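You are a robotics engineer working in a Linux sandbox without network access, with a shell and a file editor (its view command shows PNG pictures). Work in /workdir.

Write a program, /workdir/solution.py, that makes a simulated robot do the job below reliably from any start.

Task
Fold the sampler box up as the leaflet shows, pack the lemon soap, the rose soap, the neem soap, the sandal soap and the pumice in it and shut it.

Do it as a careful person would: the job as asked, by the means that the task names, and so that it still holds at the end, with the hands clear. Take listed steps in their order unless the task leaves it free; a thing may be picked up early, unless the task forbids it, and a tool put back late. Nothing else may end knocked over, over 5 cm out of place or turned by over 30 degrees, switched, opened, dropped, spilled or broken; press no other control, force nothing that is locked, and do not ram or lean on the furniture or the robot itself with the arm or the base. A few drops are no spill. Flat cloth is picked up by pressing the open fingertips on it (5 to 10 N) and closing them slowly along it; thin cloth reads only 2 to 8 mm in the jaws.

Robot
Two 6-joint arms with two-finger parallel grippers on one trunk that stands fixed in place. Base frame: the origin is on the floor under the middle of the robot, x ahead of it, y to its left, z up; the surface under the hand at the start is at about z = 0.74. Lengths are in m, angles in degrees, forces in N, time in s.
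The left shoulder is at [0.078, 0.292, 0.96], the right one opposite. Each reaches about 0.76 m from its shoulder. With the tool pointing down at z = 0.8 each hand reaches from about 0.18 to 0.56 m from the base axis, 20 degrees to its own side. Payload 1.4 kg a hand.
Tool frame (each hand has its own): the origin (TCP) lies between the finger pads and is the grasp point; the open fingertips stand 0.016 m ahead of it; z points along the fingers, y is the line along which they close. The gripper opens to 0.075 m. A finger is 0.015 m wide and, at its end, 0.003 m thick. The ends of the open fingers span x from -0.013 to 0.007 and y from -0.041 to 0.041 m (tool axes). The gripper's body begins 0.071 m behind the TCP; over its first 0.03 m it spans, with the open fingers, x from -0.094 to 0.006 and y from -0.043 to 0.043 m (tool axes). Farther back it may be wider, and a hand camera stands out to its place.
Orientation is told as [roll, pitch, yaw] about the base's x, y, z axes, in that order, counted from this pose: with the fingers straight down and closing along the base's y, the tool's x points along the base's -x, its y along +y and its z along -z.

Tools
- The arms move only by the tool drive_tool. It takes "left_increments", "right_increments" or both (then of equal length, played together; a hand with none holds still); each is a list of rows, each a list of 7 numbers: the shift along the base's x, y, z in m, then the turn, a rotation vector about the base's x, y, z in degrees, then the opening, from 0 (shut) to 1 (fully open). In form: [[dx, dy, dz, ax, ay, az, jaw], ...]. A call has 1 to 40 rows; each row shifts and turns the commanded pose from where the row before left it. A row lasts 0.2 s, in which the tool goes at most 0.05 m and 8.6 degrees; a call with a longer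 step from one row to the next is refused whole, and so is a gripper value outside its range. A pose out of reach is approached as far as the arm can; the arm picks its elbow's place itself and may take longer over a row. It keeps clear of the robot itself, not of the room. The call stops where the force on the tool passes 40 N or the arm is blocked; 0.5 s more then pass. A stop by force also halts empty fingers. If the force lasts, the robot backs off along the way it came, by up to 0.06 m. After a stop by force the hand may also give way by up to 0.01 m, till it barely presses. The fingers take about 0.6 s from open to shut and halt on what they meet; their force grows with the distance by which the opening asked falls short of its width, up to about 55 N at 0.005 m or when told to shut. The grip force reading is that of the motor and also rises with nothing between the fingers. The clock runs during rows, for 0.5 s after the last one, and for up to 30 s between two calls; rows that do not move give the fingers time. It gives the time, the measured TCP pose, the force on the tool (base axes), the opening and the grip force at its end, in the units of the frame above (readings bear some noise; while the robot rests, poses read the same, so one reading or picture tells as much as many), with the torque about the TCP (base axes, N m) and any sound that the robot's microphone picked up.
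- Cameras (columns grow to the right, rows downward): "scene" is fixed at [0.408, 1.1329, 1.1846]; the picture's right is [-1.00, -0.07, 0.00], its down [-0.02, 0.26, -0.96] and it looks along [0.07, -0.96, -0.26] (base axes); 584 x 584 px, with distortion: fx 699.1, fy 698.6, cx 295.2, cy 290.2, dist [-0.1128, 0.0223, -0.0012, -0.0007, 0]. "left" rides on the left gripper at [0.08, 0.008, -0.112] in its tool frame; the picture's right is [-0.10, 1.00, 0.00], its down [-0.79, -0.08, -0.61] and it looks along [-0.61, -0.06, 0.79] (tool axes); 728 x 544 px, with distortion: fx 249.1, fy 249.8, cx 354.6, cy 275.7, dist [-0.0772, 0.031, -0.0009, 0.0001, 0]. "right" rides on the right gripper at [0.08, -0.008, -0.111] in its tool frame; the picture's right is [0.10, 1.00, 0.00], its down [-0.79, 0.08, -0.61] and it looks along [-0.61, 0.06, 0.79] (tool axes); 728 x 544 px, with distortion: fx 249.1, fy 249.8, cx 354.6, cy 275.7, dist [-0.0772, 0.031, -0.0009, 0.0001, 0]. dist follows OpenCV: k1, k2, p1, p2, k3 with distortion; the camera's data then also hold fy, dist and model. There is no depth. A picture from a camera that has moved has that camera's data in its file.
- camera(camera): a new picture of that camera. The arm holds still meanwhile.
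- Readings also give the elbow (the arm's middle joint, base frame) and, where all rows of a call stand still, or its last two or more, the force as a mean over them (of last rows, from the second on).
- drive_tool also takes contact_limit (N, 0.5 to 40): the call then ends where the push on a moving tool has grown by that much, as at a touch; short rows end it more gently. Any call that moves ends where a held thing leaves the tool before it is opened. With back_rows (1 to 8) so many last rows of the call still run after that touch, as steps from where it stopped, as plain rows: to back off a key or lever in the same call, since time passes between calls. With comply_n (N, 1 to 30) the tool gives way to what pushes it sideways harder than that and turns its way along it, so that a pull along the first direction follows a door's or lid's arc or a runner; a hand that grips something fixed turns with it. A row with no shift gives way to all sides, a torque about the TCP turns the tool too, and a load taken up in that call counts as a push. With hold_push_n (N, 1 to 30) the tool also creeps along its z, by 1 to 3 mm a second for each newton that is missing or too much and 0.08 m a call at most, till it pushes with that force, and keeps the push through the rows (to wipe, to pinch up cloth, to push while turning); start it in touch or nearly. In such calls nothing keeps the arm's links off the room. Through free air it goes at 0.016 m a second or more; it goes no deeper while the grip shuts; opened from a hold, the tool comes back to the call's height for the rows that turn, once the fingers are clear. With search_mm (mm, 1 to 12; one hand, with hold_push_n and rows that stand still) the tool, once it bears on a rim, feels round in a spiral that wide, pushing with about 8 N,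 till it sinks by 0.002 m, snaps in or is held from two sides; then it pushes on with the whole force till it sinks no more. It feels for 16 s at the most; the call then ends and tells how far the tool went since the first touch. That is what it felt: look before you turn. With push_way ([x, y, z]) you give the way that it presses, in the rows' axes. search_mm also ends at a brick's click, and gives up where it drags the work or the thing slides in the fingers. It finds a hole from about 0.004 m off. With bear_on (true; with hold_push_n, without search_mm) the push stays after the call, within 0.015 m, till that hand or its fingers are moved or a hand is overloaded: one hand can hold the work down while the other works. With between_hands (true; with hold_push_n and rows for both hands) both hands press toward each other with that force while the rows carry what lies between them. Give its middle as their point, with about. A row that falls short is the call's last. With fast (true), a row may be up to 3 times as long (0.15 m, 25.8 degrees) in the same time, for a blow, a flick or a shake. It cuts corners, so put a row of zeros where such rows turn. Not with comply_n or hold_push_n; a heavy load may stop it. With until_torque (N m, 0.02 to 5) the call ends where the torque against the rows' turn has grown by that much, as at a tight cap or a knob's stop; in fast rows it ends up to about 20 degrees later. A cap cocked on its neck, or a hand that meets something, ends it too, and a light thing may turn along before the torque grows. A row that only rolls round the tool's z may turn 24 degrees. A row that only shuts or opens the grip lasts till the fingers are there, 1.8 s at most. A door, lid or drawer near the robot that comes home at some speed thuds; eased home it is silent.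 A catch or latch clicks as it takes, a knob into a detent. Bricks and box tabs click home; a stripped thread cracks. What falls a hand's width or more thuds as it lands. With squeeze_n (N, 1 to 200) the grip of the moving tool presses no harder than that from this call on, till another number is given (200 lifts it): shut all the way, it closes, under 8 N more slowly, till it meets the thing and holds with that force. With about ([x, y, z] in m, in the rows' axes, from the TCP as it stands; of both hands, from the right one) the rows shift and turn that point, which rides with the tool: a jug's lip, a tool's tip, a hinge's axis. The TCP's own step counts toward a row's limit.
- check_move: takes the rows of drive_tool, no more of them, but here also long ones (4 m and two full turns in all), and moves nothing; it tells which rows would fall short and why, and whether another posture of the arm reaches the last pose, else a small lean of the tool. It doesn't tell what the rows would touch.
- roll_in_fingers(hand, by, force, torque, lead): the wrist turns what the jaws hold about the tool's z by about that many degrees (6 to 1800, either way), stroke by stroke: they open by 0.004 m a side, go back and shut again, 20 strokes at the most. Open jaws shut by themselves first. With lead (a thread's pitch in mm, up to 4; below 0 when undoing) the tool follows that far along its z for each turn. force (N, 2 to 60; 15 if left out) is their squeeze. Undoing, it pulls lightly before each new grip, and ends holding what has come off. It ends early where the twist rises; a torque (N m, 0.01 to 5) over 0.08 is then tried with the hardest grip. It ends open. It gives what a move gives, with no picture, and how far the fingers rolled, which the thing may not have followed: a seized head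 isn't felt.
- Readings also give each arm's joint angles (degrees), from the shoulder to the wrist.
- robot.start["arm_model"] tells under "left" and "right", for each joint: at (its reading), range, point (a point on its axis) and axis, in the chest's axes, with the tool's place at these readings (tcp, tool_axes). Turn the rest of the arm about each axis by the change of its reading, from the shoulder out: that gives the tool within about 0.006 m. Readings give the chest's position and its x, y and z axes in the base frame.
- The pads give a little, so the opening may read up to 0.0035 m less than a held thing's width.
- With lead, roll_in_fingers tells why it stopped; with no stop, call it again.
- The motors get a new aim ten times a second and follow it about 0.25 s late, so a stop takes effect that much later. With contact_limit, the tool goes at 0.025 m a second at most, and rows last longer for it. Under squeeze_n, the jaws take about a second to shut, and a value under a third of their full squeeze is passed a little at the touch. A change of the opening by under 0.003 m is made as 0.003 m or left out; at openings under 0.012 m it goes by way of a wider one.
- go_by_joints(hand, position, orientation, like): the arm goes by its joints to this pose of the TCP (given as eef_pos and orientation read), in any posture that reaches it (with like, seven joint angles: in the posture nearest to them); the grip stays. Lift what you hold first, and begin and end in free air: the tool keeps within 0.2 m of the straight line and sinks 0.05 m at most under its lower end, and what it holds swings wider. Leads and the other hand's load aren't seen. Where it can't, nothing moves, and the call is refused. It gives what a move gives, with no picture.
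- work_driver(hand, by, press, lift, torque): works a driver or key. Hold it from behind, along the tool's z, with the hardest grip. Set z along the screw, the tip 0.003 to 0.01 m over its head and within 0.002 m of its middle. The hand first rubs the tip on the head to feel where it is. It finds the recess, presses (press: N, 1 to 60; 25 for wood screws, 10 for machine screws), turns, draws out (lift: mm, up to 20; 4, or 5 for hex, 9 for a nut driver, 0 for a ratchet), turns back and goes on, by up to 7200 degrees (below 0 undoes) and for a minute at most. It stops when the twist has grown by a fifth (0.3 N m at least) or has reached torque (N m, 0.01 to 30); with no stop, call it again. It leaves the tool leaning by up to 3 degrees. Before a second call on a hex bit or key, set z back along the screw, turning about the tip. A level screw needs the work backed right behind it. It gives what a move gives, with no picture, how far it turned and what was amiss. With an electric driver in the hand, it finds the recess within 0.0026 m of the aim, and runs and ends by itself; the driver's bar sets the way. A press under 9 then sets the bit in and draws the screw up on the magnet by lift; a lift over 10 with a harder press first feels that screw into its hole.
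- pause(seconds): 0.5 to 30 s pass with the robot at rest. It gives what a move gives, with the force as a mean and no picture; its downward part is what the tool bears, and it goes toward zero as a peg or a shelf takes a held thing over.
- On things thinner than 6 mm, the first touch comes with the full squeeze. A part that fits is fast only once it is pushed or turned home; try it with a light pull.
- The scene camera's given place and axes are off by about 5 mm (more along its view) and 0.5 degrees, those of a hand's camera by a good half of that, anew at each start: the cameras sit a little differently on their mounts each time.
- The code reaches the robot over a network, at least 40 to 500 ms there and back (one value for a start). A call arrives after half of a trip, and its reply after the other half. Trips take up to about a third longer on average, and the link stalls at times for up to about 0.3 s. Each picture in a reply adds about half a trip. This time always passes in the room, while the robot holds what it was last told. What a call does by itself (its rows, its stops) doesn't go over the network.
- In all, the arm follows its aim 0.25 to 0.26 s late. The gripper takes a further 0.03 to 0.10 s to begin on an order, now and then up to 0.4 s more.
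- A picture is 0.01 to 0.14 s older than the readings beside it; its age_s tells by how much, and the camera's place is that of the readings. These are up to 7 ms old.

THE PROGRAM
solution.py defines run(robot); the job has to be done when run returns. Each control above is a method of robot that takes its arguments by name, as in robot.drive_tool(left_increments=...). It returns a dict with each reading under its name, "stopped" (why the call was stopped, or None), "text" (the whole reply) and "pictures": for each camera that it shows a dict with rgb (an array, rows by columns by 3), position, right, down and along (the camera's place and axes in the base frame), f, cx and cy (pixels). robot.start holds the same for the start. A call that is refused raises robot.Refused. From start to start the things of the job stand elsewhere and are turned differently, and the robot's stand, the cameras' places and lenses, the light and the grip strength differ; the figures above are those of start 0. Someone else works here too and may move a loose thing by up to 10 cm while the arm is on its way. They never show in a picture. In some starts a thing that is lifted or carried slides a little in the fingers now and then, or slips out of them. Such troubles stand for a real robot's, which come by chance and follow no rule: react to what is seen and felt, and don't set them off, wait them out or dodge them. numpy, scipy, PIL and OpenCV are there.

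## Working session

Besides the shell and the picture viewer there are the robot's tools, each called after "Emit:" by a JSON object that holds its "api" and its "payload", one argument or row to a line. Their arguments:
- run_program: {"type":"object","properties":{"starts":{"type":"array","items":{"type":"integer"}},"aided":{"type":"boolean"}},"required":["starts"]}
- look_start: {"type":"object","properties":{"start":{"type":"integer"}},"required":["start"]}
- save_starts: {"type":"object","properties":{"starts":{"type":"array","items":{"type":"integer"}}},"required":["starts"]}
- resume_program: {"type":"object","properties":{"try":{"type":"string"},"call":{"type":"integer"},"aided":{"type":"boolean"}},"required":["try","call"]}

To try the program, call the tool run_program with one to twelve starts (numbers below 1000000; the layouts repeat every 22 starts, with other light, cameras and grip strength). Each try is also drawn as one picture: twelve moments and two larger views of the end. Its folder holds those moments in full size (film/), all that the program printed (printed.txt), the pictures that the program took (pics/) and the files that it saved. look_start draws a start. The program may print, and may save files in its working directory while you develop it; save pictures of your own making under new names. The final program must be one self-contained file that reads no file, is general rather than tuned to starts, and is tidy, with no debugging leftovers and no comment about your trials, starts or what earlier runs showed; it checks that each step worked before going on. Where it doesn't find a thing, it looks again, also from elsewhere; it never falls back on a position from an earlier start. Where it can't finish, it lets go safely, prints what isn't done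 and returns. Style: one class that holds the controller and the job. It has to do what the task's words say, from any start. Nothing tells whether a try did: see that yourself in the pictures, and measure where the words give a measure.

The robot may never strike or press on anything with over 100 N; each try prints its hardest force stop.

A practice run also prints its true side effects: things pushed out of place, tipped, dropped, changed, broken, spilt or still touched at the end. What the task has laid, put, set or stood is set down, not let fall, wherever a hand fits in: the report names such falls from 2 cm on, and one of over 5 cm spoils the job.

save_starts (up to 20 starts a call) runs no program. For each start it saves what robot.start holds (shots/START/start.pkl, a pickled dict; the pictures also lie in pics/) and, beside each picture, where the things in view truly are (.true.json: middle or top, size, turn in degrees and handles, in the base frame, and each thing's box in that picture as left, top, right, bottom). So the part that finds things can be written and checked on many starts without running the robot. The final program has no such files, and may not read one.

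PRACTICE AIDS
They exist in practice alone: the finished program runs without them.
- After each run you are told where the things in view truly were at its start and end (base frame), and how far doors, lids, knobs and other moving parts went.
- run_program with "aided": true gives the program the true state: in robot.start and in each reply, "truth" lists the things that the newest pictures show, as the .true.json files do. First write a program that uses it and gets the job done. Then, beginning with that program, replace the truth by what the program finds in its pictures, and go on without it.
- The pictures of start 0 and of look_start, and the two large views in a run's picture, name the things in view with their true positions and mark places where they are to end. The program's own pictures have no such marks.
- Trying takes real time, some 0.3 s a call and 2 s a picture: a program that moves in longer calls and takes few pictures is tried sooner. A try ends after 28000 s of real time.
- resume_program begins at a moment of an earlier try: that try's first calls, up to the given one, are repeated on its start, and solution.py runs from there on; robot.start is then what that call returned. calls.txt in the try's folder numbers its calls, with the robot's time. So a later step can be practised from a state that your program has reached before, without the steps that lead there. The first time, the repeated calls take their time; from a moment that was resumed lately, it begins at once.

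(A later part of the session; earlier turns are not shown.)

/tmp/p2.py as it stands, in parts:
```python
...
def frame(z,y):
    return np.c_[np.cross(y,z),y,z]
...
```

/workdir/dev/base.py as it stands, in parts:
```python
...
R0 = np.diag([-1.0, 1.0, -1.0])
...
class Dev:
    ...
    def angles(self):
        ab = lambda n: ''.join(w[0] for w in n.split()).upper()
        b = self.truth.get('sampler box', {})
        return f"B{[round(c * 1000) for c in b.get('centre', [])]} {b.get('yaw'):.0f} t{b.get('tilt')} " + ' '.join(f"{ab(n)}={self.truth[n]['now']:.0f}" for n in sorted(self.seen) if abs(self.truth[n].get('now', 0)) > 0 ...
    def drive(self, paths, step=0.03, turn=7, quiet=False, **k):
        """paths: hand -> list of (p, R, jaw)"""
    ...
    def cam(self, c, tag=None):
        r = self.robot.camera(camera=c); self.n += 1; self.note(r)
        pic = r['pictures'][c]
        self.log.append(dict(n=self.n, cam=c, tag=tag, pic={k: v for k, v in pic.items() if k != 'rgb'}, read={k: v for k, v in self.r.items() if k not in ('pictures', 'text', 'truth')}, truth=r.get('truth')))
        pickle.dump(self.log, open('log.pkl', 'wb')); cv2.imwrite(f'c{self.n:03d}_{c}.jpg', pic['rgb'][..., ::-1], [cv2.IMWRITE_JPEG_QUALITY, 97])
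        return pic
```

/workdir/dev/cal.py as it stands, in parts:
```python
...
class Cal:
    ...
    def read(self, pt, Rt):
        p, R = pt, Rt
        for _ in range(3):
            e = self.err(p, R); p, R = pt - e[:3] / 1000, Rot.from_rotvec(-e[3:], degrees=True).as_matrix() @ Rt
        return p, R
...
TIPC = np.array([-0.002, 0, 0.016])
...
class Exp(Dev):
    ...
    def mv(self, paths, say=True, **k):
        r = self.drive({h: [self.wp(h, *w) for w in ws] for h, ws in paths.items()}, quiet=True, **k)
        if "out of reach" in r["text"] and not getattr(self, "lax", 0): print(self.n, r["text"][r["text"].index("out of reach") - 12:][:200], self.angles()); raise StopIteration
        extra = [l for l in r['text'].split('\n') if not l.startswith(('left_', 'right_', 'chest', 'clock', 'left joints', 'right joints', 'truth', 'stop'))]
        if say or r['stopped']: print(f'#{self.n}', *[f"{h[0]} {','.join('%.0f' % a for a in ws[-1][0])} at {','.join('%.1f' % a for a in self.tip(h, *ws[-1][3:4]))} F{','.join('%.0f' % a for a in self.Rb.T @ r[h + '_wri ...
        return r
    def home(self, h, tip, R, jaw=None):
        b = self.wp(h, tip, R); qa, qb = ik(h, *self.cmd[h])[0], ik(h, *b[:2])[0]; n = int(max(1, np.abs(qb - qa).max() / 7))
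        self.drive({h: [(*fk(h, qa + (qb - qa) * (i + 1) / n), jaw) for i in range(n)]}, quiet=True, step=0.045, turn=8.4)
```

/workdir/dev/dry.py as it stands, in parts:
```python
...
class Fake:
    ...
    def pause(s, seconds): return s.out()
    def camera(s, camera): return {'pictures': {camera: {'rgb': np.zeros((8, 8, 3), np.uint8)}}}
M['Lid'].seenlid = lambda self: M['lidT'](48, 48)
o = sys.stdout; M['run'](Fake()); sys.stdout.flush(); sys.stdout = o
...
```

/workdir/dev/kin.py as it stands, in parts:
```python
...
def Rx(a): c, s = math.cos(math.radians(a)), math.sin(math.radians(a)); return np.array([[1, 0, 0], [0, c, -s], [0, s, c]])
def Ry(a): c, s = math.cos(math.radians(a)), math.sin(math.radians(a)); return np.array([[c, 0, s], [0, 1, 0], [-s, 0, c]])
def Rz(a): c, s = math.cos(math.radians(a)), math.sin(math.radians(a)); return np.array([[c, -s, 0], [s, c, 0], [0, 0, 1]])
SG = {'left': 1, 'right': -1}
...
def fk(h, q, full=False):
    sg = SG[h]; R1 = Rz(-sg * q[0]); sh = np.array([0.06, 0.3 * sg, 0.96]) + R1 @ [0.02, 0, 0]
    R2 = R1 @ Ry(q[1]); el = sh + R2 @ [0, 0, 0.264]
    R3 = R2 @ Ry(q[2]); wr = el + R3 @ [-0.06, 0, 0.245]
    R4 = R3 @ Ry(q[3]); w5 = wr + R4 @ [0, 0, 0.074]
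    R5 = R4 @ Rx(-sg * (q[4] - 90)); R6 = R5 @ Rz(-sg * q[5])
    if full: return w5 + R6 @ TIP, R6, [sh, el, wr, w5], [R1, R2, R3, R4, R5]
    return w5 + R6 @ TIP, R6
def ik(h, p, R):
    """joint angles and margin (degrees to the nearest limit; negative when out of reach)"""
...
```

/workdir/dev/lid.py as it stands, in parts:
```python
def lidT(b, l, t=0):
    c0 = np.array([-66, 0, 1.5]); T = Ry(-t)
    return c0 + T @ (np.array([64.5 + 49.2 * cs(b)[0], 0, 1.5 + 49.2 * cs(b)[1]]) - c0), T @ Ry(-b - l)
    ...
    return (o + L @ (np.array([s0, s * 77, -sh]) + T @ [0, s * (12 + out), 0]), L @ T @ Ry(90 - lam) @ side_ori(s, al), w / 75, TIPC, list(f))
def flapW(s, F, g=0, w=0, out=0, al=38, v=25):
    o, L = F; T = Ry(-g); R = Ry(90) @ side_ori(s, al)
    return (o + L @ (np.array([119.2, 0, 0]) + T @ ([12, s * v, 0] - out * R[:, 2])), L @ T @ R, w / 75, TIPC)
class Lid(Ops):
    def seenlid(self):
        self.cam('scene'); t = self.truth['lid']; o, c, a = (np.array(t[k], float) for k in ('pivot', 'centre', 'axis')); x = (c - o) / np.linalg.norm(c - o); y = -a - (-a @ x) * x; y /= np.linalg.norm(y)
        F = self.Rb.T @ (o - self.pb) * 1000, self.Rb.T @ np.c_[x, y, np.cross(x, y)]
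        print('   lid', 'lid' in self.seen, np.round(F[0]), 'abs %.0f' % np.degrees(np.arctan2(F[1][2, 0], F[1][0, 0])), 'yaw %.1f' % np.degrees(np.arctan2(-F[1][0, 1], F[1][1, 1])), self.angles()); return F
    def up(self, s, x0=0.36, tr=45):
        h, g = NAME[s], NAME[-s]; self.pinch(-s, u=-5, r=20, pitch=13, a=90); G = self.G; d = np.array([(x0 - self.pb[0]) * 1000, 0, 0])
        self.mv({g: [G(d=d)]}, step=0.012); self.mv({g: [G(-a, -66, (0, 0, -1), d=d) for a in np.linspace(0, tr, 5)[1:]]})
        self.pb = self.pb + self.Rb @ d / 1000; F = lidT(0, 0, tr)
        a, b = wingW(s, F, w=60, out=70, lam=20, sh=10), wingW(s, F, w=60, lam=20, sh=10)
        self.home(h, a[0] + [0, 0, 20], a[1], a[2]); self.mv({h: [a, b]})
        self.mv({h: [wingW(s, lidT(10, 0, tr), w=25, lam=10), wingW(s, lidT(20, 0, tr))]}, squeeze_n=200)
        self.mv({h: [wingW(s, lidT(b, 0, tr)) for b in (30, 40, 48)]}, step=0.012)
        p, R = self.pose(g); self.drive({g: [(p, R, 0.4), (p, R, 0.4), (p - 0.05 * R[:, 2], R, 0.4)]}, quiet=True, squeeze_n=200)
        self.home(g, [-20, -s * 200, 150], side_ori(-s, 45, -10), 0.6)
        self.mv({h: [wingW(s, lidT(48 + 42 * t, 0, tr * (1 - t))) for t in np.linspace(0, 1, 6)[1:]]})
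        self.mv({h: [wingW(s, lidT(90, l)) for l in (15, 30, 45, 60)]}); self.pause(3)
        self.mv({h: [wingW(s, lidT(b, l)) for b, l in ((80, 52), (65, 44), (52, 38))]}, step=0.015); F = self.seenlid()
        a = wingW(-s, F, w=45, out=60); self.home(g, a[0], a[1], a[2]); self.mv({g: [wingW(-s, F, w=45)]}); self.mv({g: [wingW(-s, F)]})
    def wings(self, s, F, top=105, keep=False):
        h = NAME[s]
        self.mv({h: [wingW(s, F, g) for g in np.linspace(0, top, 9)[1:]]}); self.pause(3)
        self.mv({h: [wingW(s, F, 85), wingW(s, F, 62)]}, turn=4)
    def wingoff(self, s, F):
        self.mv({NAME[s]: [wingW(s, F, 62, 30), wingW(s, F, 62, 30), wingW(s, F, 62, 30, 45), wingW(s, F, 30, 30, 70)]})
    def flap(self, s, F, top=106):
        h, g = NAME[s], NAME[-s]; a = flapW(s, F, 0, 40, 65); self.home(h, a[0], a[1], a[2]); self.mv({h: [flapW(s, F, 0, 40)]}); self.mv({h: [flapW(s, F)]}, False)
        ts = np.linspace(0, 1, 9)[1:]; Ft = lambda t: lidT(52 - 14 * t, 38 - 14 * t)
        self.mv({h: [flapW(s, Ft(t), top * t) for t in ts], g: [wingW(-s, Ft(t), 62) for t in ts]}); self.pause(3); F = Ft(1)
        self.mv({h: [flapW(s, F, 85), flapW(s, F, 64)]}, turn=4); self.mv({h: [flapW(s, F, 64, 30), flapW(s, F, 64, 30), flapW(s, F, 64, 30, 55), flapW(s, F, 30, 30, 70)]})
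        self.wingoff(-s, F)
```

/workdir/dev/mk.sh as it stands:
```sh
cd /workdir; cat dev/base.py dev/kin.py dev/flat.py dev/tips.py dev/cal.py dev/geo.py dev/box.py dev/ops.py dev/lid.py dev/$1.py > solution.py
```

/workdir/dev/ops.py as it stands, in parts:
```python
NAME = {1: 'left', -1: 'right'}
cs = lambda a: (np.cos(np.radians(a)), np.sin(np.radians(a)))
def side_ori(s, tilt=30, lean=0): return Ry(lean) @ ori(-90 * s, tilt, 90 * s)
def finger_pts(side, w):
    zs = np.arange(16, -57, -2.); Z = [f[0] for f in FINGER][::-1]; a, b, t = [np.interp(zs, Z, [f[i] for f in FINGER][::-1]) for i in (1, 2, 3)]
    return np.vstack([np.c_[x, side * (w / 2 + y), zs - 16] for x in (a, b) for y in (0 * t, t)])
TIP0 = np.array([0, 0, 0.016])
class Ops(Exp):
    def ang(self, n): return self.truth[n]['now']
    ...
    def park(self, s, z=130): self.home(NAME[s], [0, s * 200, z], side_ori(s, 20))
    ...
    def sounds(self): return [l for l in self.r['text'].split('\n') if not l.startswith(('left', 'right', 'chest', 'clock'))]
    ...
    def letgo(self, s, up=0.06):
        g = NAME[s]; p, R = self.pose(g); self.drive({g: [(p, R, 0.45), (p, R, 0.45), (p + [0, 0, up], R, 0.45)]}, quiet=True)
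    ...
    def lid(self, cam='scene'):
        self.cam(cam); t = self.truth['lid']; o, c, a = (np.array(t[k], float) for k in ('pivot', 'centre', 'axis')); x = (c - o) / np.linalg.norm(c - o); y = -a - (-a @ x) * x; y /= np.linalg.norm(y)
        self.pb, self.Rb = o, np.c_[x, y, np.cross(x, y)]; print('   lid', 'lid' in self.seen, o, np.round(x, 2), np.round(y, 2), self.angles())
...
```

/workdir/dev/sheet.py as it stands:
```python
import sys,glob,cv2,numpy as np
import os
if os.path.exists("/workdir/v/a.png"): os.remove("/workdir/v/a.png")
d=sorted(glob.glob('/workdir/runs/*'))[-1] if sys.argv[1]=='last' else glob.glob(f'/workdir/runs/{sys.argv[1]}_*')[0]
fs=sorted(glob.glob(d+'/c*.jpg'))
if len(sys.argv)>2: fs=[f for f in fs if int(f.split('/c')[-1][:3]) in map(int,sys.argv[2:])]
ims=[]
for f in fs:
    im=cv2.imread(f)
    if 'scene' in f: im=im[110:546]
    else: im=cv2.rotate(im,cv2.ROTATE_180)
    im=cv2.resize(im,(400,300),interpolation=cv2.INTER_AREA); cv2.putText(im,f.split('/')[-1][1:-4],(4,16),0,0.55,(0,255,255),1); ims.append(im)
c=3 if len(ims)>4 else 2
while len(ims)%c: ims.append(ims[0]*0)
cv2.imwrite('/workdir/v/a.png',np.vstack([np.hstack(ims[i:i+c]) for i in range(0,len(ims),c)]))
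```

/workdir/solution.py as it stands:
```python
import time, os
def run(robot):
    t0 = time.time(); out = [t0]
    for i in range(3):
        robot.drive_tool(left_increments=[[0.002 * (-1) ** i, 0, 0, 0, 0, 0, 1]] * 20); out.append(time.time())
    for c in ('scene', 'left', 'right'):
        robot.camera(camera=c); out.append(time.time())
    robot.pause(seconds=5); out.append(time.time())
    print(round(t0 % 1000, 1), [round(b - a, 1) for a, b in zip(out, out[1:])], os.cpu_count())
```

```bash
cd /workdir; cat >> dev/lid.py <<'EOF'
    def grasp(self, h, xy, yaw, p, z=0.751):
        R = Rz(yaw) @ Ry(-p) @ R0; return np.array([xy[0], xy[1], z]) - R @ [-0.004, 0, 0.009], R
    def wgo(self, h, P, R, w, joint=False, **k):
        a = self.C[h].read(P, R)
        if joint:
            qa, qb = ik(h, *self.cmd[h])[0], ik(h, *a)[0]; n = int(max(1, np.abs(qb - qa).max() / 7))
            return self.drive({h: [(*fk(h, qa + (qb - qa) * (i + 1) / n), w / 75) for i in range(n)]}, quiet=True, step=0.045, turn=8.4)
        return self.drive({h: [(*a, w / 75)]}, quiet=True, **k)
    def pack(self, name, h, k, p, slot):
        self.cam('scene') if name not in self.truth else None
        t = self.truth[name]; W = 52 if k else 34; up = np.array([0, 0, 0.1])
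        P, R = max((self.grasp(h, t['centre'], t['yaw'] + 90 * k + a, p) for a in (0, 180)), key=lambda g: ik(h, *self.C[h].read(*g))[1])
        self.wgo(h, P + up, R, W + 18, True); self.wgo(h, P + up * 0.15, R, W + 18); self.wgo(h, P, R, W + 18, step=0.008); self.wgo(h, P, R, 0, squeeze_n=15); w = self.r[h + '_gripper_width']
        self.wgo(h, P + up, R, 0); self.frame(); c = self.pb + self.Rb @ [slot[0] / 1000, slot[1] / 1000, 0]
        P, R = self.grasp(h, c, np.degrees(np.arctan2(self.Rb[1, 0], self.Rb[0, 0])), p, 0.7545)
        self.wgo(h, P + up * 0.8, R, 0, True); self.wgo(h, P + up * 0.1, R, 0, step=0.02); self.wgo(h, P, R, 0, step=0.005); self.wgo(h, P, R, W + 4); self.wgo(h, P + up, R, W + 4, step=0.02)
        t = self.truth[name]; print(f'#{self.n}', name, w, np.round(self.Rb.T @ (np.array(t['centre']) - self.pb) * 1000), t['yaw'], self.angles())
    def tuck_wings(self, b0, l0, tilt=58):
        off = np.array([-0.008, 0, 0.016]); self.frame()
        def W(s, b, l, g, f=0, gap=0, fn=0, pitch=0, d=22, s0=78):
            o, L = lidT(b, l); T = L @ Rx(s * g); nn = T @ [0, 0, 1]
            return (o + L @ [s0, s * 77, 0] + T @ [0, s * d, -1.5 - gap], side_ori(s, tilt, pitch), 0, off, list(f * np.array([0, -s, 0]) + fn * L[:, 2]))
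        both = lambda *a, **k: {NAME[s]: [W(s, *a, **k)] for s in (1, -1)}
        for s in (1, -1): a = W(s, b0, l0, 58, pitch=-5); self.home(NAME[s], a[0] + [0, s * 40, 10], a[1], 0)
        self.mv(both(b0, l0, 58, gap=6, pitch=-5)); self.mv(both(b0 + 3, l0 + 3, 75, 1.5, pitch=-5), step=0.005); self.mv(both(b0 + 8, l0 + 6, 98, 3.5, pitch=-8), step=0.005)
        for b, l, fn, pitch in ((58, 42, 0.3, -12), (74, 45, 0.6, -18), (83, 52, 0.9, -22), (88, 62, 1.2, -25)): self.mv(both(b, l, 98, 3.5, fn=fn, pitch=pitch), step=0.008)
        self.cam('scene'); self.mv(both(88, 62, 90, gap=3, pitch=-25), step=0.004); self.mv(both(88, 62, 90, gap=45, pitch=-25)); self.pause(2); self.seenlid()
    def tuck_flap(self, s):
        h, g = NAME[s], NAME[-s]; self.frame(); b, l0 = self.ang('back wall'), self.ang('lid'); off = np.array([0.004, 0, 0.016]); u = 66 + 49 * cs(b)[0] * 0.7
        S = lambda u, z, f=0: ([u, 0, z], R0, 0.9, off, [-f, 0, 0])
        self.home(g, [u + 25, -s * 100, 130], R0, 0.9); self.mv({g: [S(u + 14, 110), S(u + 14, 32), S(u + 1, 32)]})
        def F(l, gam, f=0, r=27, gap=0, ft=0):
            o, L = lidT(b, l); T = L @ Ry(-gam); nn = T[:, 2]
            return (o + L @ [119.2, s * 15, 0] + T @ [r, 0, -4 - gap], side_ori(s, 45, -12), 0, TIP0, list(f * nn + ft * T[:, 0]))
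        a = F(l0, 58, gap=14); self.home(h, a[0] + [0, s * 60, 30], a[1], 0); self.mv({h: [a]}); self.cam(g)
        for l, gam, f, ft in ((l0, 68, 1, 0), (l0 + 1, 82, 2.2, 0), (max(l0 + 2, 62), 100, 3.8, 0), (70, 102, 4, 1.2), (76, 100, 4, 1.5)):
            self.mv({h: [F(l, gam, f, ft=ft)], g: [S(u, 32, f)]}, step=0.004)
        self.cam('scene'); self.mv({h: [F(76, 100, gap=12)], g: [S(u, 32)]}, step=0.004); a = F(76, 100, gap=12); self.mv({h: [(a[0] + [0, s * 130, 40],) + a[1:]]})
        self.mv({g: [S(u + 12, 32), S(u + 12, 100), S(-30, 100)]}); self.cam('scene'); P = lambda z, f=0: ([-35, 0, z], R0, 0.9, TIP0, [0, 0, -f])
        self.mv({g: [P(82), P(60, 4), P(53, 10)]}, step=0.005); print(self.sounds()); self.mv({g: [P(56), P(120)]}, step=0.01); self.pause(5); self.terse = 0; self.seenlid()
EOF
cat > dev/e32.py <<'EOF'
def run(robot):
    D = Lid(robot, (35, 107)); D.terse = 1; D.lax = 1; D.letgo(1); D.park(1); D.up(1)
    F = lidT(52, 38); D.wings(-1, F); D.wings(1, F); D.wingoff(-1, F); D.flap(-1, F); D.seenlid()
    D.home('right', [-40, -230, 150], R0, 0.7); D.home('left', [-40, 230, 150], R0, 0.7)
    D.pack('lemon soap', 'left', 0, 18, (25, 0)); D.pack('pumice', 'left', 0, 20, (25, 42)); D.home('left', [-40, 230, 150], R0, 0.7)
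    D.pack('sandal soap', 'right', 0, 20, (25, -42)); D.pack('rose soap', 'right', 1, 10, (-27, -31)); D.home('right', [-40, -230, 150], R0, 0.7)
    D.pack('neem soap', 'left', 1, 24, (-27, 31)); D.cam('left'); D.home('left', [-40, 230, 150], R0, 0.7); D.seenlid()
    D.tuck_wings(D.ang('back wall'), D.ang('lid')); D.tuck_flap(1)
EOF
sh dev/mk.sh e32; python3 - <<'EOF'
s=open('/workdir/dev/dry.py').read()
s=s.replace("M['Lid'].seenlid = lambda self: M['lidT'](48, 48)","def _sl(self):\n    self.pb[0] = 0.36; self.truth['sampler box']['centre'][0] = 0.36; k = getattr(self, 'k', 0); self.k = k + 1\n    self.truth['back wall'] = {'now': 33 if k < 3 else 86}; self.truth['lid'] = {'now': 32 if k < 3 else 60}; return M['lidT'](48, 48)\nM['Lid'].seenlid = _sl")
open('/workdir/dev/dry.py','w').write(s)
EOF
python3 dev/dry.py 35 107
```

```text
   REACH left [111.9788 159.     185.3366] [ 14.  56.  41.  87.  35. -74.]
   REACH left [10.8064 89.     81.7   ] [ 48.  34. 158. -88.  82. -73.]
REACH gap (np.float64(11.8), 'cam', 'beam') {'left': array([0.305, 0.185, 0.78 ]), 'right': array([ 0.314, -0.312,  0.908])}
REACH gap (np.float64(6.7), 'cam', 'beam') {'left': array([0.305, 0.185, 0.766]), 'right': array([ 0.314, -0.312,  0.908])}
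REACH gap (np.float64(6.7), 'cam', 'beam') {'left': array([0.305, 0.185, 0.766]), 'right': array([ 0.314, -0.312,  0.908])}
```

Emit:
{"api": "resume_program", "payload": {
  "try": "035_start20",
  "call": 107,
  "aided": true
}}

```text
start 20: the program ran to its end; ended at 498 s after 127 calls; force stops 1, the hardest at 47 N; side effects: sampler lid is still touched; picture: runs/060_start20/film.png
truly, at the start (base frame, m): sampler box middle [0.349, -0.086, 0.741], turned -91.0 degrees; lemon soap middle [0.315, 0.197, 0.749], turned 10.0 degrees; sampler box inside top [0.35, -0.086, 0.743], turned -91.0 degrees; rose soap middle [0.394, -0.285, 0.749], turned 177.0 degrees; neem soap middle [0.589, 0.128, 0.749], turned 51.0 degrees; sandal soap middle [0.283, -0.295, 0.749], turned -59.0 degrees; pumice middle [0.36, 0.101, 0.749], turned -167.0 degrees; sampler box right side middle [0.347, -0.192, 0.741], turned to -0.0 degrees (shut 90.0, open 0.0); sampler box left front ear middle [0.26, 0.022, 0.741], turned to -0.0 degrees (shut 90.0, open 0.0); sampler box left side middle [0.35, 0.021, 0.741], turned to -0.0 degrees (shut 90.0, open 0.0); sampler box right front ear middle [0.257, -0.19, 0.741], turned to -0.0 degrees (shut 90.0, open 0.0); sampler box right back ear middle [0.436, -0.193, 0.741], turned to 0.0 degrees (shut 90.0, open 0.0); sampler box front wall middle [0.259, -0.084, 0.741], turned to -0.0 degrees (shut 90.0, open 0.0); sampler box back wall middle [0.438, -0.087, 0.741], turned to -0.0 degrees (shut 90.0, open 0.0); sampler box wall top middle [0.232, -0.084, 0.741], turned to -0.0 degrees (shut 90.0, open 0.0); sampler box inner wall middle [0.204, -0.083, 0.741], turned to 0.0 degrees (shut 90.0, open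 0.0)
truly, at the end (base frame, m): sampler box middle [0.226, -0.137, 0.741], turned -99.0 degrees; lemon soap middle [0.259, -0.142, 0.752], turned -12.0 degrees; sampler box inside top [0.228, -0.138, 0.743], turned -99.0 degrees; rose soap middle [0.195, -0.163, 0.752], turned 81.0 degrees; neem soap middle [0.34, -0.05, 0.766], turned 84.0 degrees; sandal soap middle [0.248, -0.183, 0.752], turned -8.0 degrees; pumice middle [0.263, -0.102, 0.752], turned 171.0 degrees; sampler box lid flap middle [0.227, -0.138, 0.877], turned to 50.2 degrees (shut 90.0, open 0.0); sampler box lid middle [0.282, -0.146, 0.829], turned to 72.8 degrees (shut 90.0, open 0.0); sampler box left lid wing middle [0.291, -0.052, 0.828], turned to 17.6 degrees (shut 90.0, open 0.0); sampler box right lid wing middle [0.262, -0.239, 0.828], turned to 17.2 degrees (shut 90.0, open 0.0); sampler box back wall middle [0.304, -0.15, 0.762], turned to 54.6 degrees (shut 90.0, open 0.0); sampler box right back ear middle [0.278, -0.2, 0.765], turned to 90.0 degrees (shut 90.0, open 0.0); sampler box left back ear middle [0.296, -0.094, 0.766], turned to 88.1 degrees (shut 90.0, open 0.0); sampler box wall top middle [0.166, -0.128, 0.791], turned to 80.5 degrees (shut 90.0, open 0.0); sampler box left side middle [0.239, -0.057, 0.766], turned to 89.5 degrees (shut 90.0, open 0.0)
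truly, parts that move: sampler box right side turns from 90 (shut) to 0 (open) degrees: -0 at the start, -0 to 91.5 on the way, 91.5 at the end; sampler box left front ear turns from 90 (shut) to 0 (open) degrees: -0 at the start, -0 to 89.6 on the way, 89.6 at the end; sampler box left side turns from 90 (shut) to 0 (open) degrees: -0 at the start, -0 to 91.3 on the way, 89.5 at the end; sampler box right front ear turns from 90 (shut) to 0 (open) degrees: -0 at the start, -0 to -0 on the way, -0 at the end; sampler box right back ear turns from 90 (shut) to 0 (open) degrees: 0 at the start, 0 to 90.3 on the way, 90 at the end; sampler box front wall turns from 90 (shut) to 0 (open) degrees: -0 at the start, -0 to 89.5 on the way, 89.5 at the end; sampler box back wall turns from 90 (shut) to 0 (open) degrees: -0 at the start, -0.8 to 79.7 on the way, 54.6 at the end; sampler box wall top turns from 90 (shut) to 0 (open) degrees: -0 at the start, -0 to 80.5 on the way, 80.5 at the end
```

```bash
cd /workdir; tail -n +22 $(ls -d runs/* | tail -1)/log.txt; python3 dev/sheet.py last
```

```text
#135 r 54,-148,102 at 52.7,-148.5,102.1 F-1,1,-0   B[355, -88, 742] -90 t0 BW=48 LLW=61 L=43 RLW=57
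#137 r 95,-25,171 at 91.7,-23.3,171.5 F0,-0,1   B[355, -88, 742] -90 t0 BW=48 LLW=61 L=43 RLW=57
#139 r 147,-25,140 at 144.6,-22.9,139.8 F0,-0,0 l 123,83,92 at 126.8,82.6,92.3 F-3,1,-0   B[361, -84, 743] -90 t1 BW=34 LLW=62 L=29 LF=104 RLW=57
#140 pause 3 B[361, -83, 743] -90 t1 BW=34 LLW=62 L=29 LF=104 RLW=57
#141 r 152,-25,147 at 150.8,-22.1,148.6 F-2,-1,1   B[360, -83, 742] -90 t1 BW=34 LLW=62 L=28 LF=63 RLW=57
#142 r 157,-68,204 at 156.5,-67.4,205.2 F-1,-0,-0   B[359, -83, 742] -90 t1 BW=35 LLW=62 L=28 LF=58 RLW=57
#143 l 96,148,106 at 96.5,147.6,107.9 F-2,0,-0   B[360, -86, 742] -93 t0 BW=34 LLW=58 L=30 LF=58 RLW=57
   lid True [105.  -5.  29.] abs 64 yaw -1.7 B[360, -86, 742] -93 t0 BW=34 LLW=58 L=30 LF=58 RLW=57
#156 lemon soap 0.0334 [28.  0. 12.] -3.0 B[360, -86, 741] -93 t0 BW=34 L=30
#166 pumice 0.0337 [27. 42. 12.] 177.0 B[360, -86, 741] -93 t0 BW=34 LLW=58 L=30
#177 sandal soap 0.0337 [ 24. -39.  12.] -3.0 B[360, -86, 741] -93 t0 BW=34 L=30 LF=58 RLW=57
#187 rose soap 0.0515 [-31. -28.  12.] 87.0 B[360, -86, 741] -93 t0 BW=34
#198 neem soap 0.0517 [-16.  33.  26.] -95.0 B[323, -142, 741] -95 t0 LLW=58 L=36 RLW=57
   lid True [ 67. -62.  33.] abs 75 yaw -1.5 B[323, -142, 741] -95 t0 LLW=58 L=36 LF=58 RLW=57
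#204 l 107,95,112 at 105.8,95.4,114.0 F-1,1,-0 r 107,-95,112 at 106.3,-95.1,112.8 F1,-0,-0   B[323, -142, 741] -95 t0 BW=40 LLW=58 L=36 LF=58 RLW=57
#205 l 91,84,115 at 89.8,82.5,115.5 F1,-1,-0 r 91,-84,115 at 91.8,-83.7,116.4 F2,-2,-0   B[322, -142, 741] -96 t0 BW=50 LLW=58 L=39 LF=58 RLW=57
#206 l 75,75,116 at 74.3,72.1,119.6 F2,-1,-0 r 75,-75,116 at 75.3,-72.2,119.5 F1,-1,0   B[315, -144, 741] -95 t0 BW=57 LLW=58 L=44 LF=58 RLW=57
#207 l 55,75,116 at 52.5,71.4,120.3 F1,-1,-1 r 55,-75,116 at 55.4,-71.5,119.8 F2,-0,-0   B[311, -144, 742] -95 t0 BW=63 LLW=58 L=47 LF=58 RLW=57
#208 l 21,75,106 at 17.4,72.0,108.6 F1,-0,-0 r 21,-75,106 at 20.8,-70.2,110.6 F1,-1,0   B[310, -144, 741] -96 t0 BW=74 LLW=55 L=57 LF=58 RLW=57
#209 l -0,75,90 at -1.6,70.6,95.6 F0,0,1 r -0,-75,90 at 1.6,-69.9,95.2 F2,-1,1   B[306, -144, 744] -96 t2 LLW=39 L=72 LF=58 RLW=43
#210 l -12,75,71 at -10.3,71.1,79.6 F1,2,3 r -12,-75,71 at -9.5,-69.5,78.5 F0,-1,3   B[305, -146, 743] -97 t1 LLW=11 L=88 LF=58 RLW=14
#212 l -12,82,71 at -9.9,76.6,78.8 F1,-2,0 r -12,-82,71 at -9.3,-77.0,77.8 F1,2,3   B[302, -147, 743] -96 t1 LLW=11 L=88 LF=58 RLW=13
   REACH right [ -12.3329 -123.5      70.6175] [ -25.   16.  146.   32.   31. -133.]
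#213 l -12,124,71 at -11.9,101.9,71.8 F-0,0,-0 r -12,-124,71 at -7.4,-93.6,77.9 F-0,1,3  right hand out of reach, approached as far as the arm can: row 1 (row 1: joint 6 at its end (1 is at the shoulder); short by 0.005 m and 0.0 degrees) B[305, -153, 742] -99 t1 LLW=19 L=84 LF=58 RLW=27
#214 pause 2 B[305, -153, 742] -99 t1 LLW=20 L=84 LF=58 RLW=28
   lid True [ 59. -18.  50.] abs 159 yaw -3.6 B[305, -153, 742] -99 t1 LLW=20 L=84 LF=58 RLW=28
#217 r 76,0,32 at 72.6,-4.2,27.5 F2,-0,1   B[295, -148, 743] -102 t1 BW=71 LLW=31 L=79 RLW=31
#219 l -64,15,93 at -65.1,16.5,93.0 F-1,1,0   B[287, -150, 741] -100 t0 BW=61 L=60 LF=54
#221 l -54,15,78 at -53.9,16.7,75.6 F-0,2,1 r 75,0,32 at 70.8,-4.4,26.9 F3,-0,2   B[285, -150, 741] -100 t0 BW=60 L=60 LF=55
#222 l -50,15,71 at -46.5,16.9,70.1 F1,-1,-0 r 75,0,32 at 66.8,-4.6,26.8 F-1,-1,1   B[282, -150, 741] -100 t0 BW=59 L=60
#223 l -42,15,65 at -34.3,17.1,65.4 F-1,-0,1 r 75,0,32 at 61.8,-5.3,27.7 F1,0,-0   B[275, -149, 741] -100 t0 BW=58 L=59
#224 l -33,15,96 at -36.0,25.2,84.6 F-2,1,-2 r 75,0,32 at 59.7,-6.2,28.7 F2,-0,2   B[270, -146, 742] -103 t0 BW=55 LLW=33 L=59 LF=57
#225 l -38,15,84 at -33.8,21.3,81.2 F-0,1,1 r 75,0,32 at 59.8,-6.2,28.7 F1,-1,1   B[270, -146, 741] -103 t0 BW=54 LLW=33 L=58 LF=61
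#227 l -49,15,88 at -50.8,16.1,86.8 F0,-0,-0 r 75,0,32 at 67.7,-4.6,27.4 F-0,0,0   B[270, -146, 741] -103 t0 BW=49 L=64 LF=61
#228 l -49,145,128 at -48.4,144.8,126.5 F-0,-1,-1   B[270, -146, 741] -103 t0 BW=49 LLW=33 L=64 LF=61 RLW=31
#229 r -30,0,100 at -32.6,-5.4,93.5 F2,1,-0   B[231, -140, 741] -101 t0 BW=67 LLW=33 L=70 LF=58 RLW=31
#231 r -35,0,53 at -40.1,-7.3,63.0 F2,0,5 stopped in row 11 (right hand): the force on the tool passed its limit  B[230, -140, 741] -101 t0 BW=59 LLW=-1 L=105 LF=49
['stops so far: 1, the hardest at 47 N', 'stopped in row 11 (right hand): the force on the tool passed its limit at 47 N (the readings are from after the stop); the commanded pose is now the measured one']
#232 r -35,0,120 at -36.2,-1.8,120.9 F0,0,-1   B[226, -137, 741] -99 t0 BW=55 LLW=18 L=73 LF=50 RLW=17
#233 pause 5 B[226, -137, 741] -99 t0 BW=55 LLW=18 L=73 LF=50 RLW=17
   lid True [13.  3. 41.] abs 127 yaw -0.3 B[226, -137, 741] -99 t0 BW=55 LBE=88 LLW=18 LS=90 L=73 LF=50 RBE=90 RLW=17 WT=80
```

View /workdir/v/a.png

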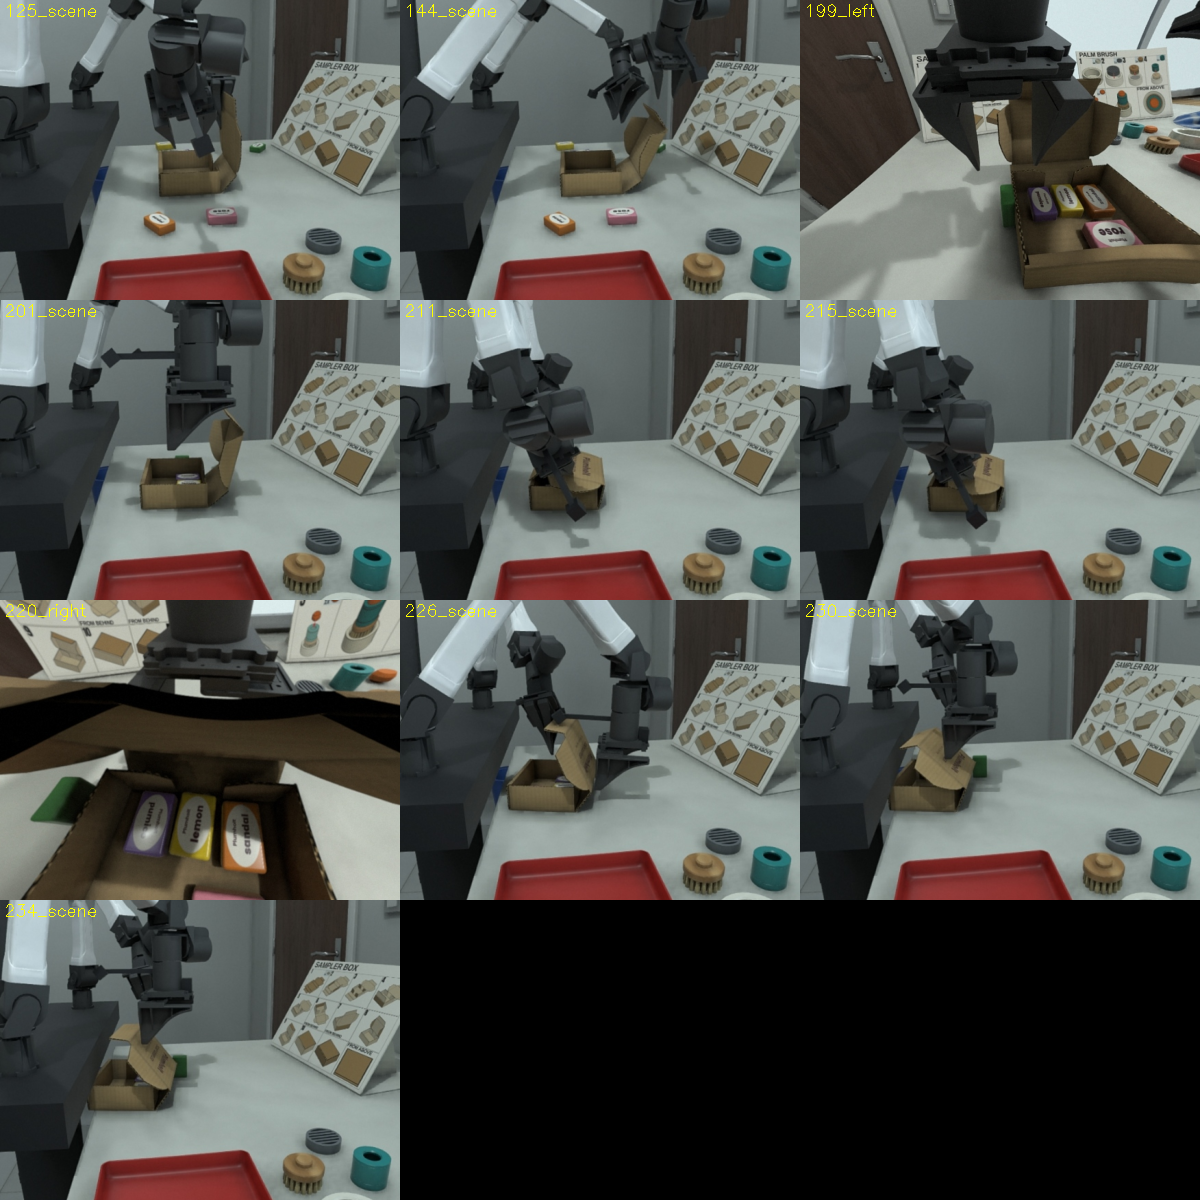

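```bash
cd /workdir
python3 - <<'EOF'
s=open('dev/lid.py').read()
s=s.replace("for l in (15, 30, 45, 60)]","for l in (10, 20, 32)]").replace("((80, 52), (65, 44), (52, 38))","((80, 32), (62, 28))")
s+='''
    def press(self, s, F, ws=(19,), al=60, s0=64):
        h = NAME[s]; o, L = F; R = Ry(90) @ side_ori(s, al)
        def W(v, n, w, f=(0, 0)): return (o + L @ [s0, s * v, n], L @ R, w / 75, np.array([-0.005, np.sign(R[2, 1]) * w / 2000, 0.016]), list(L @ [0, s * f[0], f[1]]))
        def A(g, w=0, r=28, f=2, over=0):
            c, n = cs(g); return W(77 + r * c + 1.5 * n, r * n - 1.5 * c + over * c, w, (-f * n, f * c))
        self.mv({h: [W(125, 22, 55), W(100, 24, 55)]}, False)
        for i, w in enumerate(ws):
            self.mv({h: [A(62, 55, over=6), A(75, 55, over=8), A(90, 55), A(105, 50, f=3), A(120, 45, f=3), W(55, 25, 38, (-3, 0))]}, step=0.006)
            self.mv({h: [W(44, 25, 32, (-1, 0)), W(36, 25, 30), W(36, w - 1.5, w)]}, step=0.004); self.pause(3); print('   w', self.r[h + '_gripper_width'])
            self.mv({h: [W(36, 24, 26), W(38, 28, 32), W(50, 28, 38)] + [A(g, 50, f=0) for g in (120, 110, 100, 90, 80)]}, step=0.003)
    def unfork(self, s, F, al=60, s0=64):
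        o, L = F; self.mv({NAME[s]: [(o + L @ [s0, s * 140, 0], L @ Ry(90) @ side_ori(s, al), 55 / 75, TIPC)]})
    def flapgrip(self, s, F):
        h = NAME[s]; a = flapW(s, F, 0, 40, 65); self.home(h, a[0], a[1], a[2]); self.mv({h: [flapW(s, F, 0, 40)]}, False); self.mv({h: [flapW(s, F)]})
    def flapturn(self, s, b0=62, l0=28, top=104):
        h, g = NAME[s], NAME[-s]; ts = np.linspace(0, 1, 9)[1:]; Ft = lambda t: lidT(b0 + (38 - b0) * t, l0 + (22 - l0) * t); R = Ry(90) @ side_ori(-s, 60)
        def S(t, f=1.2): o, L = Ft(t); return (o + L @ [25, -s * 55, -1.5], L @ R, 55 / 75, np.array([-0.005, -np.sign(R[2, 1]) * 55 / 2000, 0.016]), list(f * L[:, 2]))
        o, L = Ft(0); self.mv({g: [(o + L @ [40, -s * 110, -8],) + S(0, 0)[1:], (o + L @ [25, -s * 55, -8],) + S(0, 0)[1:]]})
        self.mv({h: [flapW(s, Ft(t), top * t) for t in ts], g: [S(t) for t in ts]}); self.pause(3); F = Ft(1)
        self.mv({h: [flapW(s, F, 85), flapW(s, F, 64)], g: [S(1, 0)]}, turn=4); self.mv({h: [flapW(s, F, 64, 30), flapW(s, F, 64, 30), flapW(s, F, 64, 30, 55), flapW(s, F, 30, 30, 70)]})
        o, L = F; self.mv({g: [(o + L @ [25, -s * 55, -8],) + S(1, 0)[1:], (o + L @ [55, -s * 130, -8],) + S(1, 0)[1:]]})
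    def close(self, s):
        h, g = NAME[s], NAME[-s]; self.frame(); b0, l0, g0 = self.ang('back wall'), self.ang('lid'), self.ang('lid flap')
        def F(b, l, gam, f=0, pitch=0, r=26, gap=0, tilt=35):
            o, L = lidT(b, l); T = L @ Ry(-gam); nn = T[:, 2]; R = side_ori(s, tilt, pitch); P = np.vstack([finger_pts(1, 0), finger_pts(-1, 0)]); P = P[P[:, 2] > -1] @ R.T
            return (o + L @ [119.2, 0, 0] + T @ [r, 0, -1.5 - gap - (P @ nn).max()], R, 0, TIP0, list(f * nn))
        a = F(b0, l0, g0, gap=10, tilt=45); self.home(h, a[0] + [0, s * 110, 20], a[1], 0); self.mv({h: [a]})
        for k in ((55, 32, g0 + 3, 0.5, 0), (72, 40, g0 + 8, 0.9, -5), (78, 55, g0 + 12, 1.1, -10)): self.mv({h: [F(*k)]}, step=0.008)
        S = lambda u, z=38, f=0: ([u, 0, z], side_ori(-s, 30, 3), 0, TIP0, [-f, 0, 0]); self.frame()
        self.home(g, [100, -s * 130, 90], S(0)[1], 0); self.mv({g: [S(95, 70), S(84)]}, False); self.cam('scene')
        for k, u, f in (((86, 58, 74, 1.3, -12), 73, 0.8), ((88, 61, 88, 2.4, -15), 71, 2), ((89, 64, 102, 3.4, -15), 70.5, 3.2), ((89, 71, 103, 3.4, -18), 70.5, 3.2), ((89, 77, 101, 3.2, -20), 70.5, 3)):
            self.mv({h: [F(*k)], g: [S(u, f=f)]}, step=0.004)
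        self.cam('scene'); P = lambda u, z, f=0: ([u, 0, z], side_ori(s, 30, -10), 0, TIP0, [0, 0, -f])
        self.mv({h: [F(89, 77, 101, 0, -20, gap=10)], g: [S(70.5, f=1)]}, step=0.004); self.mv({h: [P(-70, 100), P(-38, 100)]}); self.mv({h: [P(-38, 80), P(-42, 56, 3), P(-42, 54, 8)]}, step=0.005); print(self.sounds())
        self.mv({h: [P(-42, 58), P(-42, 110)], g: [S(76), S(90)]}, step=0.01); self.mv({h: [([-42, s * 200, 130], P(0, 0)[1], 0, TIP0)], g: [([90, -s * 200, 130], S(0)[1], 0, TIP0)]}); self.pause(5); self.terse = 0; self.seenlid()
'''
s=s.replace("self.wgo(h, P + up, R, 0); self.frame();","self.wgo(h, P + up, R, 0); self.wgo(h, np.array([min(P[0], self.pb[0] + 0.02), P[1] + 0.04 * SG[h] * (P[0] > self.pb[0] + 0.05), P[2] + 0.1]), R, 0) if P[0] > self.pb[0] + 0.05 else None; self.frame();")
open('dev/lid.py','w').write(s)
EOF
cat > dev/e33.py <<'EOF'
def run(robot):
    D = Lid(robot, (35, 107)); D.terse = 1; D.lax = 1; D.letgo(1); D.park(1); D.up(1)
    F = lidT(62, 28); D.wings(-1, F); D.wingoff(-1, F); D.press(-1, F, (24, 21)); D.unfork(-1, F); D.flapgrip(-1, F)
    D.wings(1, F); D.wingoff(1, F); D.press(1, F, (20,)); D.unfork(1, F); D.flapturn(-1); D.seenlid()
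    D.home('right', [-40, -230, 150], R0, 0.7); D.home('left', [-40, 230, 150], R0, 0.7)
    D.pack('lemon soap', 'left', 0, 18, (25, 0)); D.pack('pumice', 'left', 0, 25, (25, 42)); D.home('left', [-40, 230, 150], R0, 0.7)
    D.pack('sandal soap', 'right', 0, 25, (25, -42)); D.pack('rose soap', 'right', 1, 10, (-27, -31)); D.home('right', [-40, -230, 150], R0, 0.7)
    D.wgo('left', np.array([0.52, 0.22, 0.88]), Ry(-20) @ R0, 70, True)
    D.pack('neem soap', 'left', 1, 24, (-27, 31)); D.cam('left'); D.home('left', [-40, 230, 150], R0, 0.7); D.seenlid()
    D.close(1)
EOF
sh dev/mk.sh e33; sed -i "s/self.truth\['back wall'\] = {'now': 33 if k < 3 else 86}; self.truth\['lid'\] = {'now': 32 if k < 3 else 60}/self.truth['back wall'] = {'now': 36}; self.truth['lid'] = {'now': 24}; self.truth['lid flap'] = {'now': 58}/" dev/dry.py; python3 dev/dry.py 35 107
```

```text
   REACH left [111.9788 159.     185.3366] [ 14.  56.  41.  87.  35. -74.]
REACH gap (np.float64(11.5), 'j5', 'body') {'left': array([ 0.416, -0.027,  0.864]), 'right': array([ 0.448, -0.12 ,  0.924])}
REACH gap (np.float64(11.8), 'cam', 'beam') {'left': array([0.305, 0.185, 0.78 ]), 'right': array([ 0.314, -0.312,  0.908])}
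REACH gap (np.float64(6.7), 'cam', 'beam') {'left': array([0.305, 0.185, 0.766]), 'right': array([ 0.314, -0.312,  0.908])}
REACH gap (np.float64(6.7), 'cam', 'beam') {'left': array([0.305, 0.185, 0.766]), 'right': array([ 0.314, -0.312,  0.908])}
   REACH left [164.9727   0.     163.6645] [ 33.  63.  28.  57.  52. -53.]
```

```bash
cd /workdir; sed -i 's/def flapW(s, F, g=0, w=0, out=0, al=38, v=25)/def flapW(s, F, g=0, w=0, out=0, al=38, v=38)/; s/a = F(b0, l0, g0, gap=10, tilt=45)/a = F(b0, l0, g0, gap=10, pitch=-10)/; s/(55, 32, g0 + 3, 0.5, 0), (72, 40, g0 + 8, 0.9, -5)/(55, 32, g0 + 3, 0.5, -10), (72, 40, g0 + 8, 0.9, -10)/' dev/lid.py; sh dev/mk.sh e33; python3 dev/dry.py 35 107 | grep -v beam
```

```text
   REACH left [111.9788 159.     185.3366] [ 14.  56.  41.  87.  35. -74.]
REACH gap (np.float64(11.2), 'j5', 'body') {'left': array([ 0.416, -0.027,  0.864]), 'right': array([ 0.448, -0.133,  0.924])}
   REACH right [162.8701 -81.0963 202.1815] [  7.  50.  41.  86.  53. -82.]
```

Emit:
{"api": "resume_program", "payload": {
  "try": "035_start20",
  "call": 107,
  "aided": true
}}

```text
start 20: the program ran to its end; ended at 535 s after 135 calls; force stops 0; side effects: none; picture: runs/061_start20/film.png
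truly, at the start (base frame, m): sampler box middle [0.349, -0.086, 0.741], turned -91.0 degrees; lemon soap middle [0.315, 0.197, 0.749], turned 10.0 degrees; sampler box inside top [0.35, -0.086, 0.743], turned -91.0 degrees; rose soap middle [0.394, -0.285, 0.749], turned 177.0 degrees; neem soap middle [0.589, 0.128, 0.749], turned 51.0 degrees; sandal soap middle [0.283, -0.295, 0.749], turned -59.0 degrees; pumice middle [0.36, 0.101, 0.749], turned -167.0 degrees; sampler box right side middle [0.347, -0.192, 0.741], turned to -0.0 degrees (shut 90.0, open 0.0); sampler box left front ear middle [0.26, 0.022, 0.741], turned to -0.0 degrees (shut 90.0, open 0.0); sampler box left side middle [0.35, 0.021, 0.741], turned to -0.0 degrees (shut 90.0, open 0.0); sampler box right front ear middle [0.257, -0.19, 0.741], turned to -0.0 degrees (shut 90.0, open 0.0); sampler box right back ear middle [0.436, -0.193, 0.741], turned to 0.0 degrees (shut 90.0, open 0.0); sampler box front wall middle [0.259, -0.084, 0.741], turned to -0.0 degrees (shut 90.0, open 0.0); sampler box back wall middle [0.438, -0.087, 0.741], turned to -0.0 degrees (shut 90.0, open 0.0); sampler box wall top middle [0.232, -0.084, 0.741], turned to -0.0 degrees (shut 90.0, open 0.0); sampler box inner wall middle [0.204, -0.083, 0.741], turned to 0.0 degrees (shut 90.0, open 0.0)
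truly, at the end (base frame, m): sampler box middle [0.353, -0.076, 0.741], turned -88.0 degrees; lemon soap middle [0.383, -0.073, 0.752], turned 0.0 degrees; sampler box inside top [0.355, -0.076, 0.743], turned -88.0 degrees; rose soap middle [0.325, -0.107, 0.752], turned 92.0 degrees; neem soap middle [0.329, -0.046, 0.752], turned 93.0 degrees; sandal soap middle [0.379, -0.115, 0.752], turned 2.0 degrees; pumice middle [0.379, -0.032, 0.752], turned -177.0 degrees; sampler box right lid wing middle [0.481, -0.158, 0.83], turned to 54.7 degrees (shut 90.0, open 0.0); sampler box left side middle [0.35, 0.006, 0.766], turned to 90.5 degrees (shut 90.0, open 0.0); drain grid middle [0.535, -0.395, 0.748], turned -90.0 degrees; sampler box right side middle [0.356, -0.157, 0.766], turned to 90.8 degrees (shut 90.0, open 0.0); sampler box right back ear middle [0.416, -0.127, 0.766], turned to 89.8 degrees (shut 90.0, open 0.0); sampler box left lid wing middle [0.472, 0.012, 0.831], turned to 70.5 degrees (shut 90.0, open 0.0); sampler box left back ear middle [0.413, -0.02, 0.766], turned to 88.3 degrees (shut 90.0, open 0.0); sampler box lid flap middle [0.51, -0.07, 0.889], turned to 57.6 degrees (shut 90.0, open 0.0); sampler box lid middle [0.489, -0.071, 0.82], turned to 25.3 degrees (shut 90.0, open 0.0)
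truly, parts that move: sampler box right side turns from 90 (shut) to 0 (open) degrees: -0 at the start, -0 to 90.8 on the way, 90.8 at the end; sampler box left front ear turns from 90 (shut) to 0 (open) degrees: -0 at the start, -0 to 89.6 on the way, 89.6 at the end; sampler box left side turns from 90 (shut) to 0 (open) degrees: -0 at the start, -0 to 90.5 on the way, 90.5 at the end; sampler box right front ear turns from 90 (shut) to 0 (open) degrees: -0 at the start, -0 to -0 on the way, -0 at the end; sampler box right back ear turns from 90 (shut) to 0 (open) degrees: 0 at the start, 0 to 90.3 on the way, 89.8 at the end; sampler box front wall turns from 90 (shut) to 0 (open) degrees: -0 at the start, -0 to 89.5 on the way, 89.5 at the end; sampler box back wall turns from 90 (shut) to 0 (open) degrees: -0 at the start, -0.7 to 79.1 on the way, 34.2 at the end; sampler box wall top turns from 90 (shut) to 0 (open) degrees: -0 at the start, -0 to 80.5 on the way, 80.5 at the end
```

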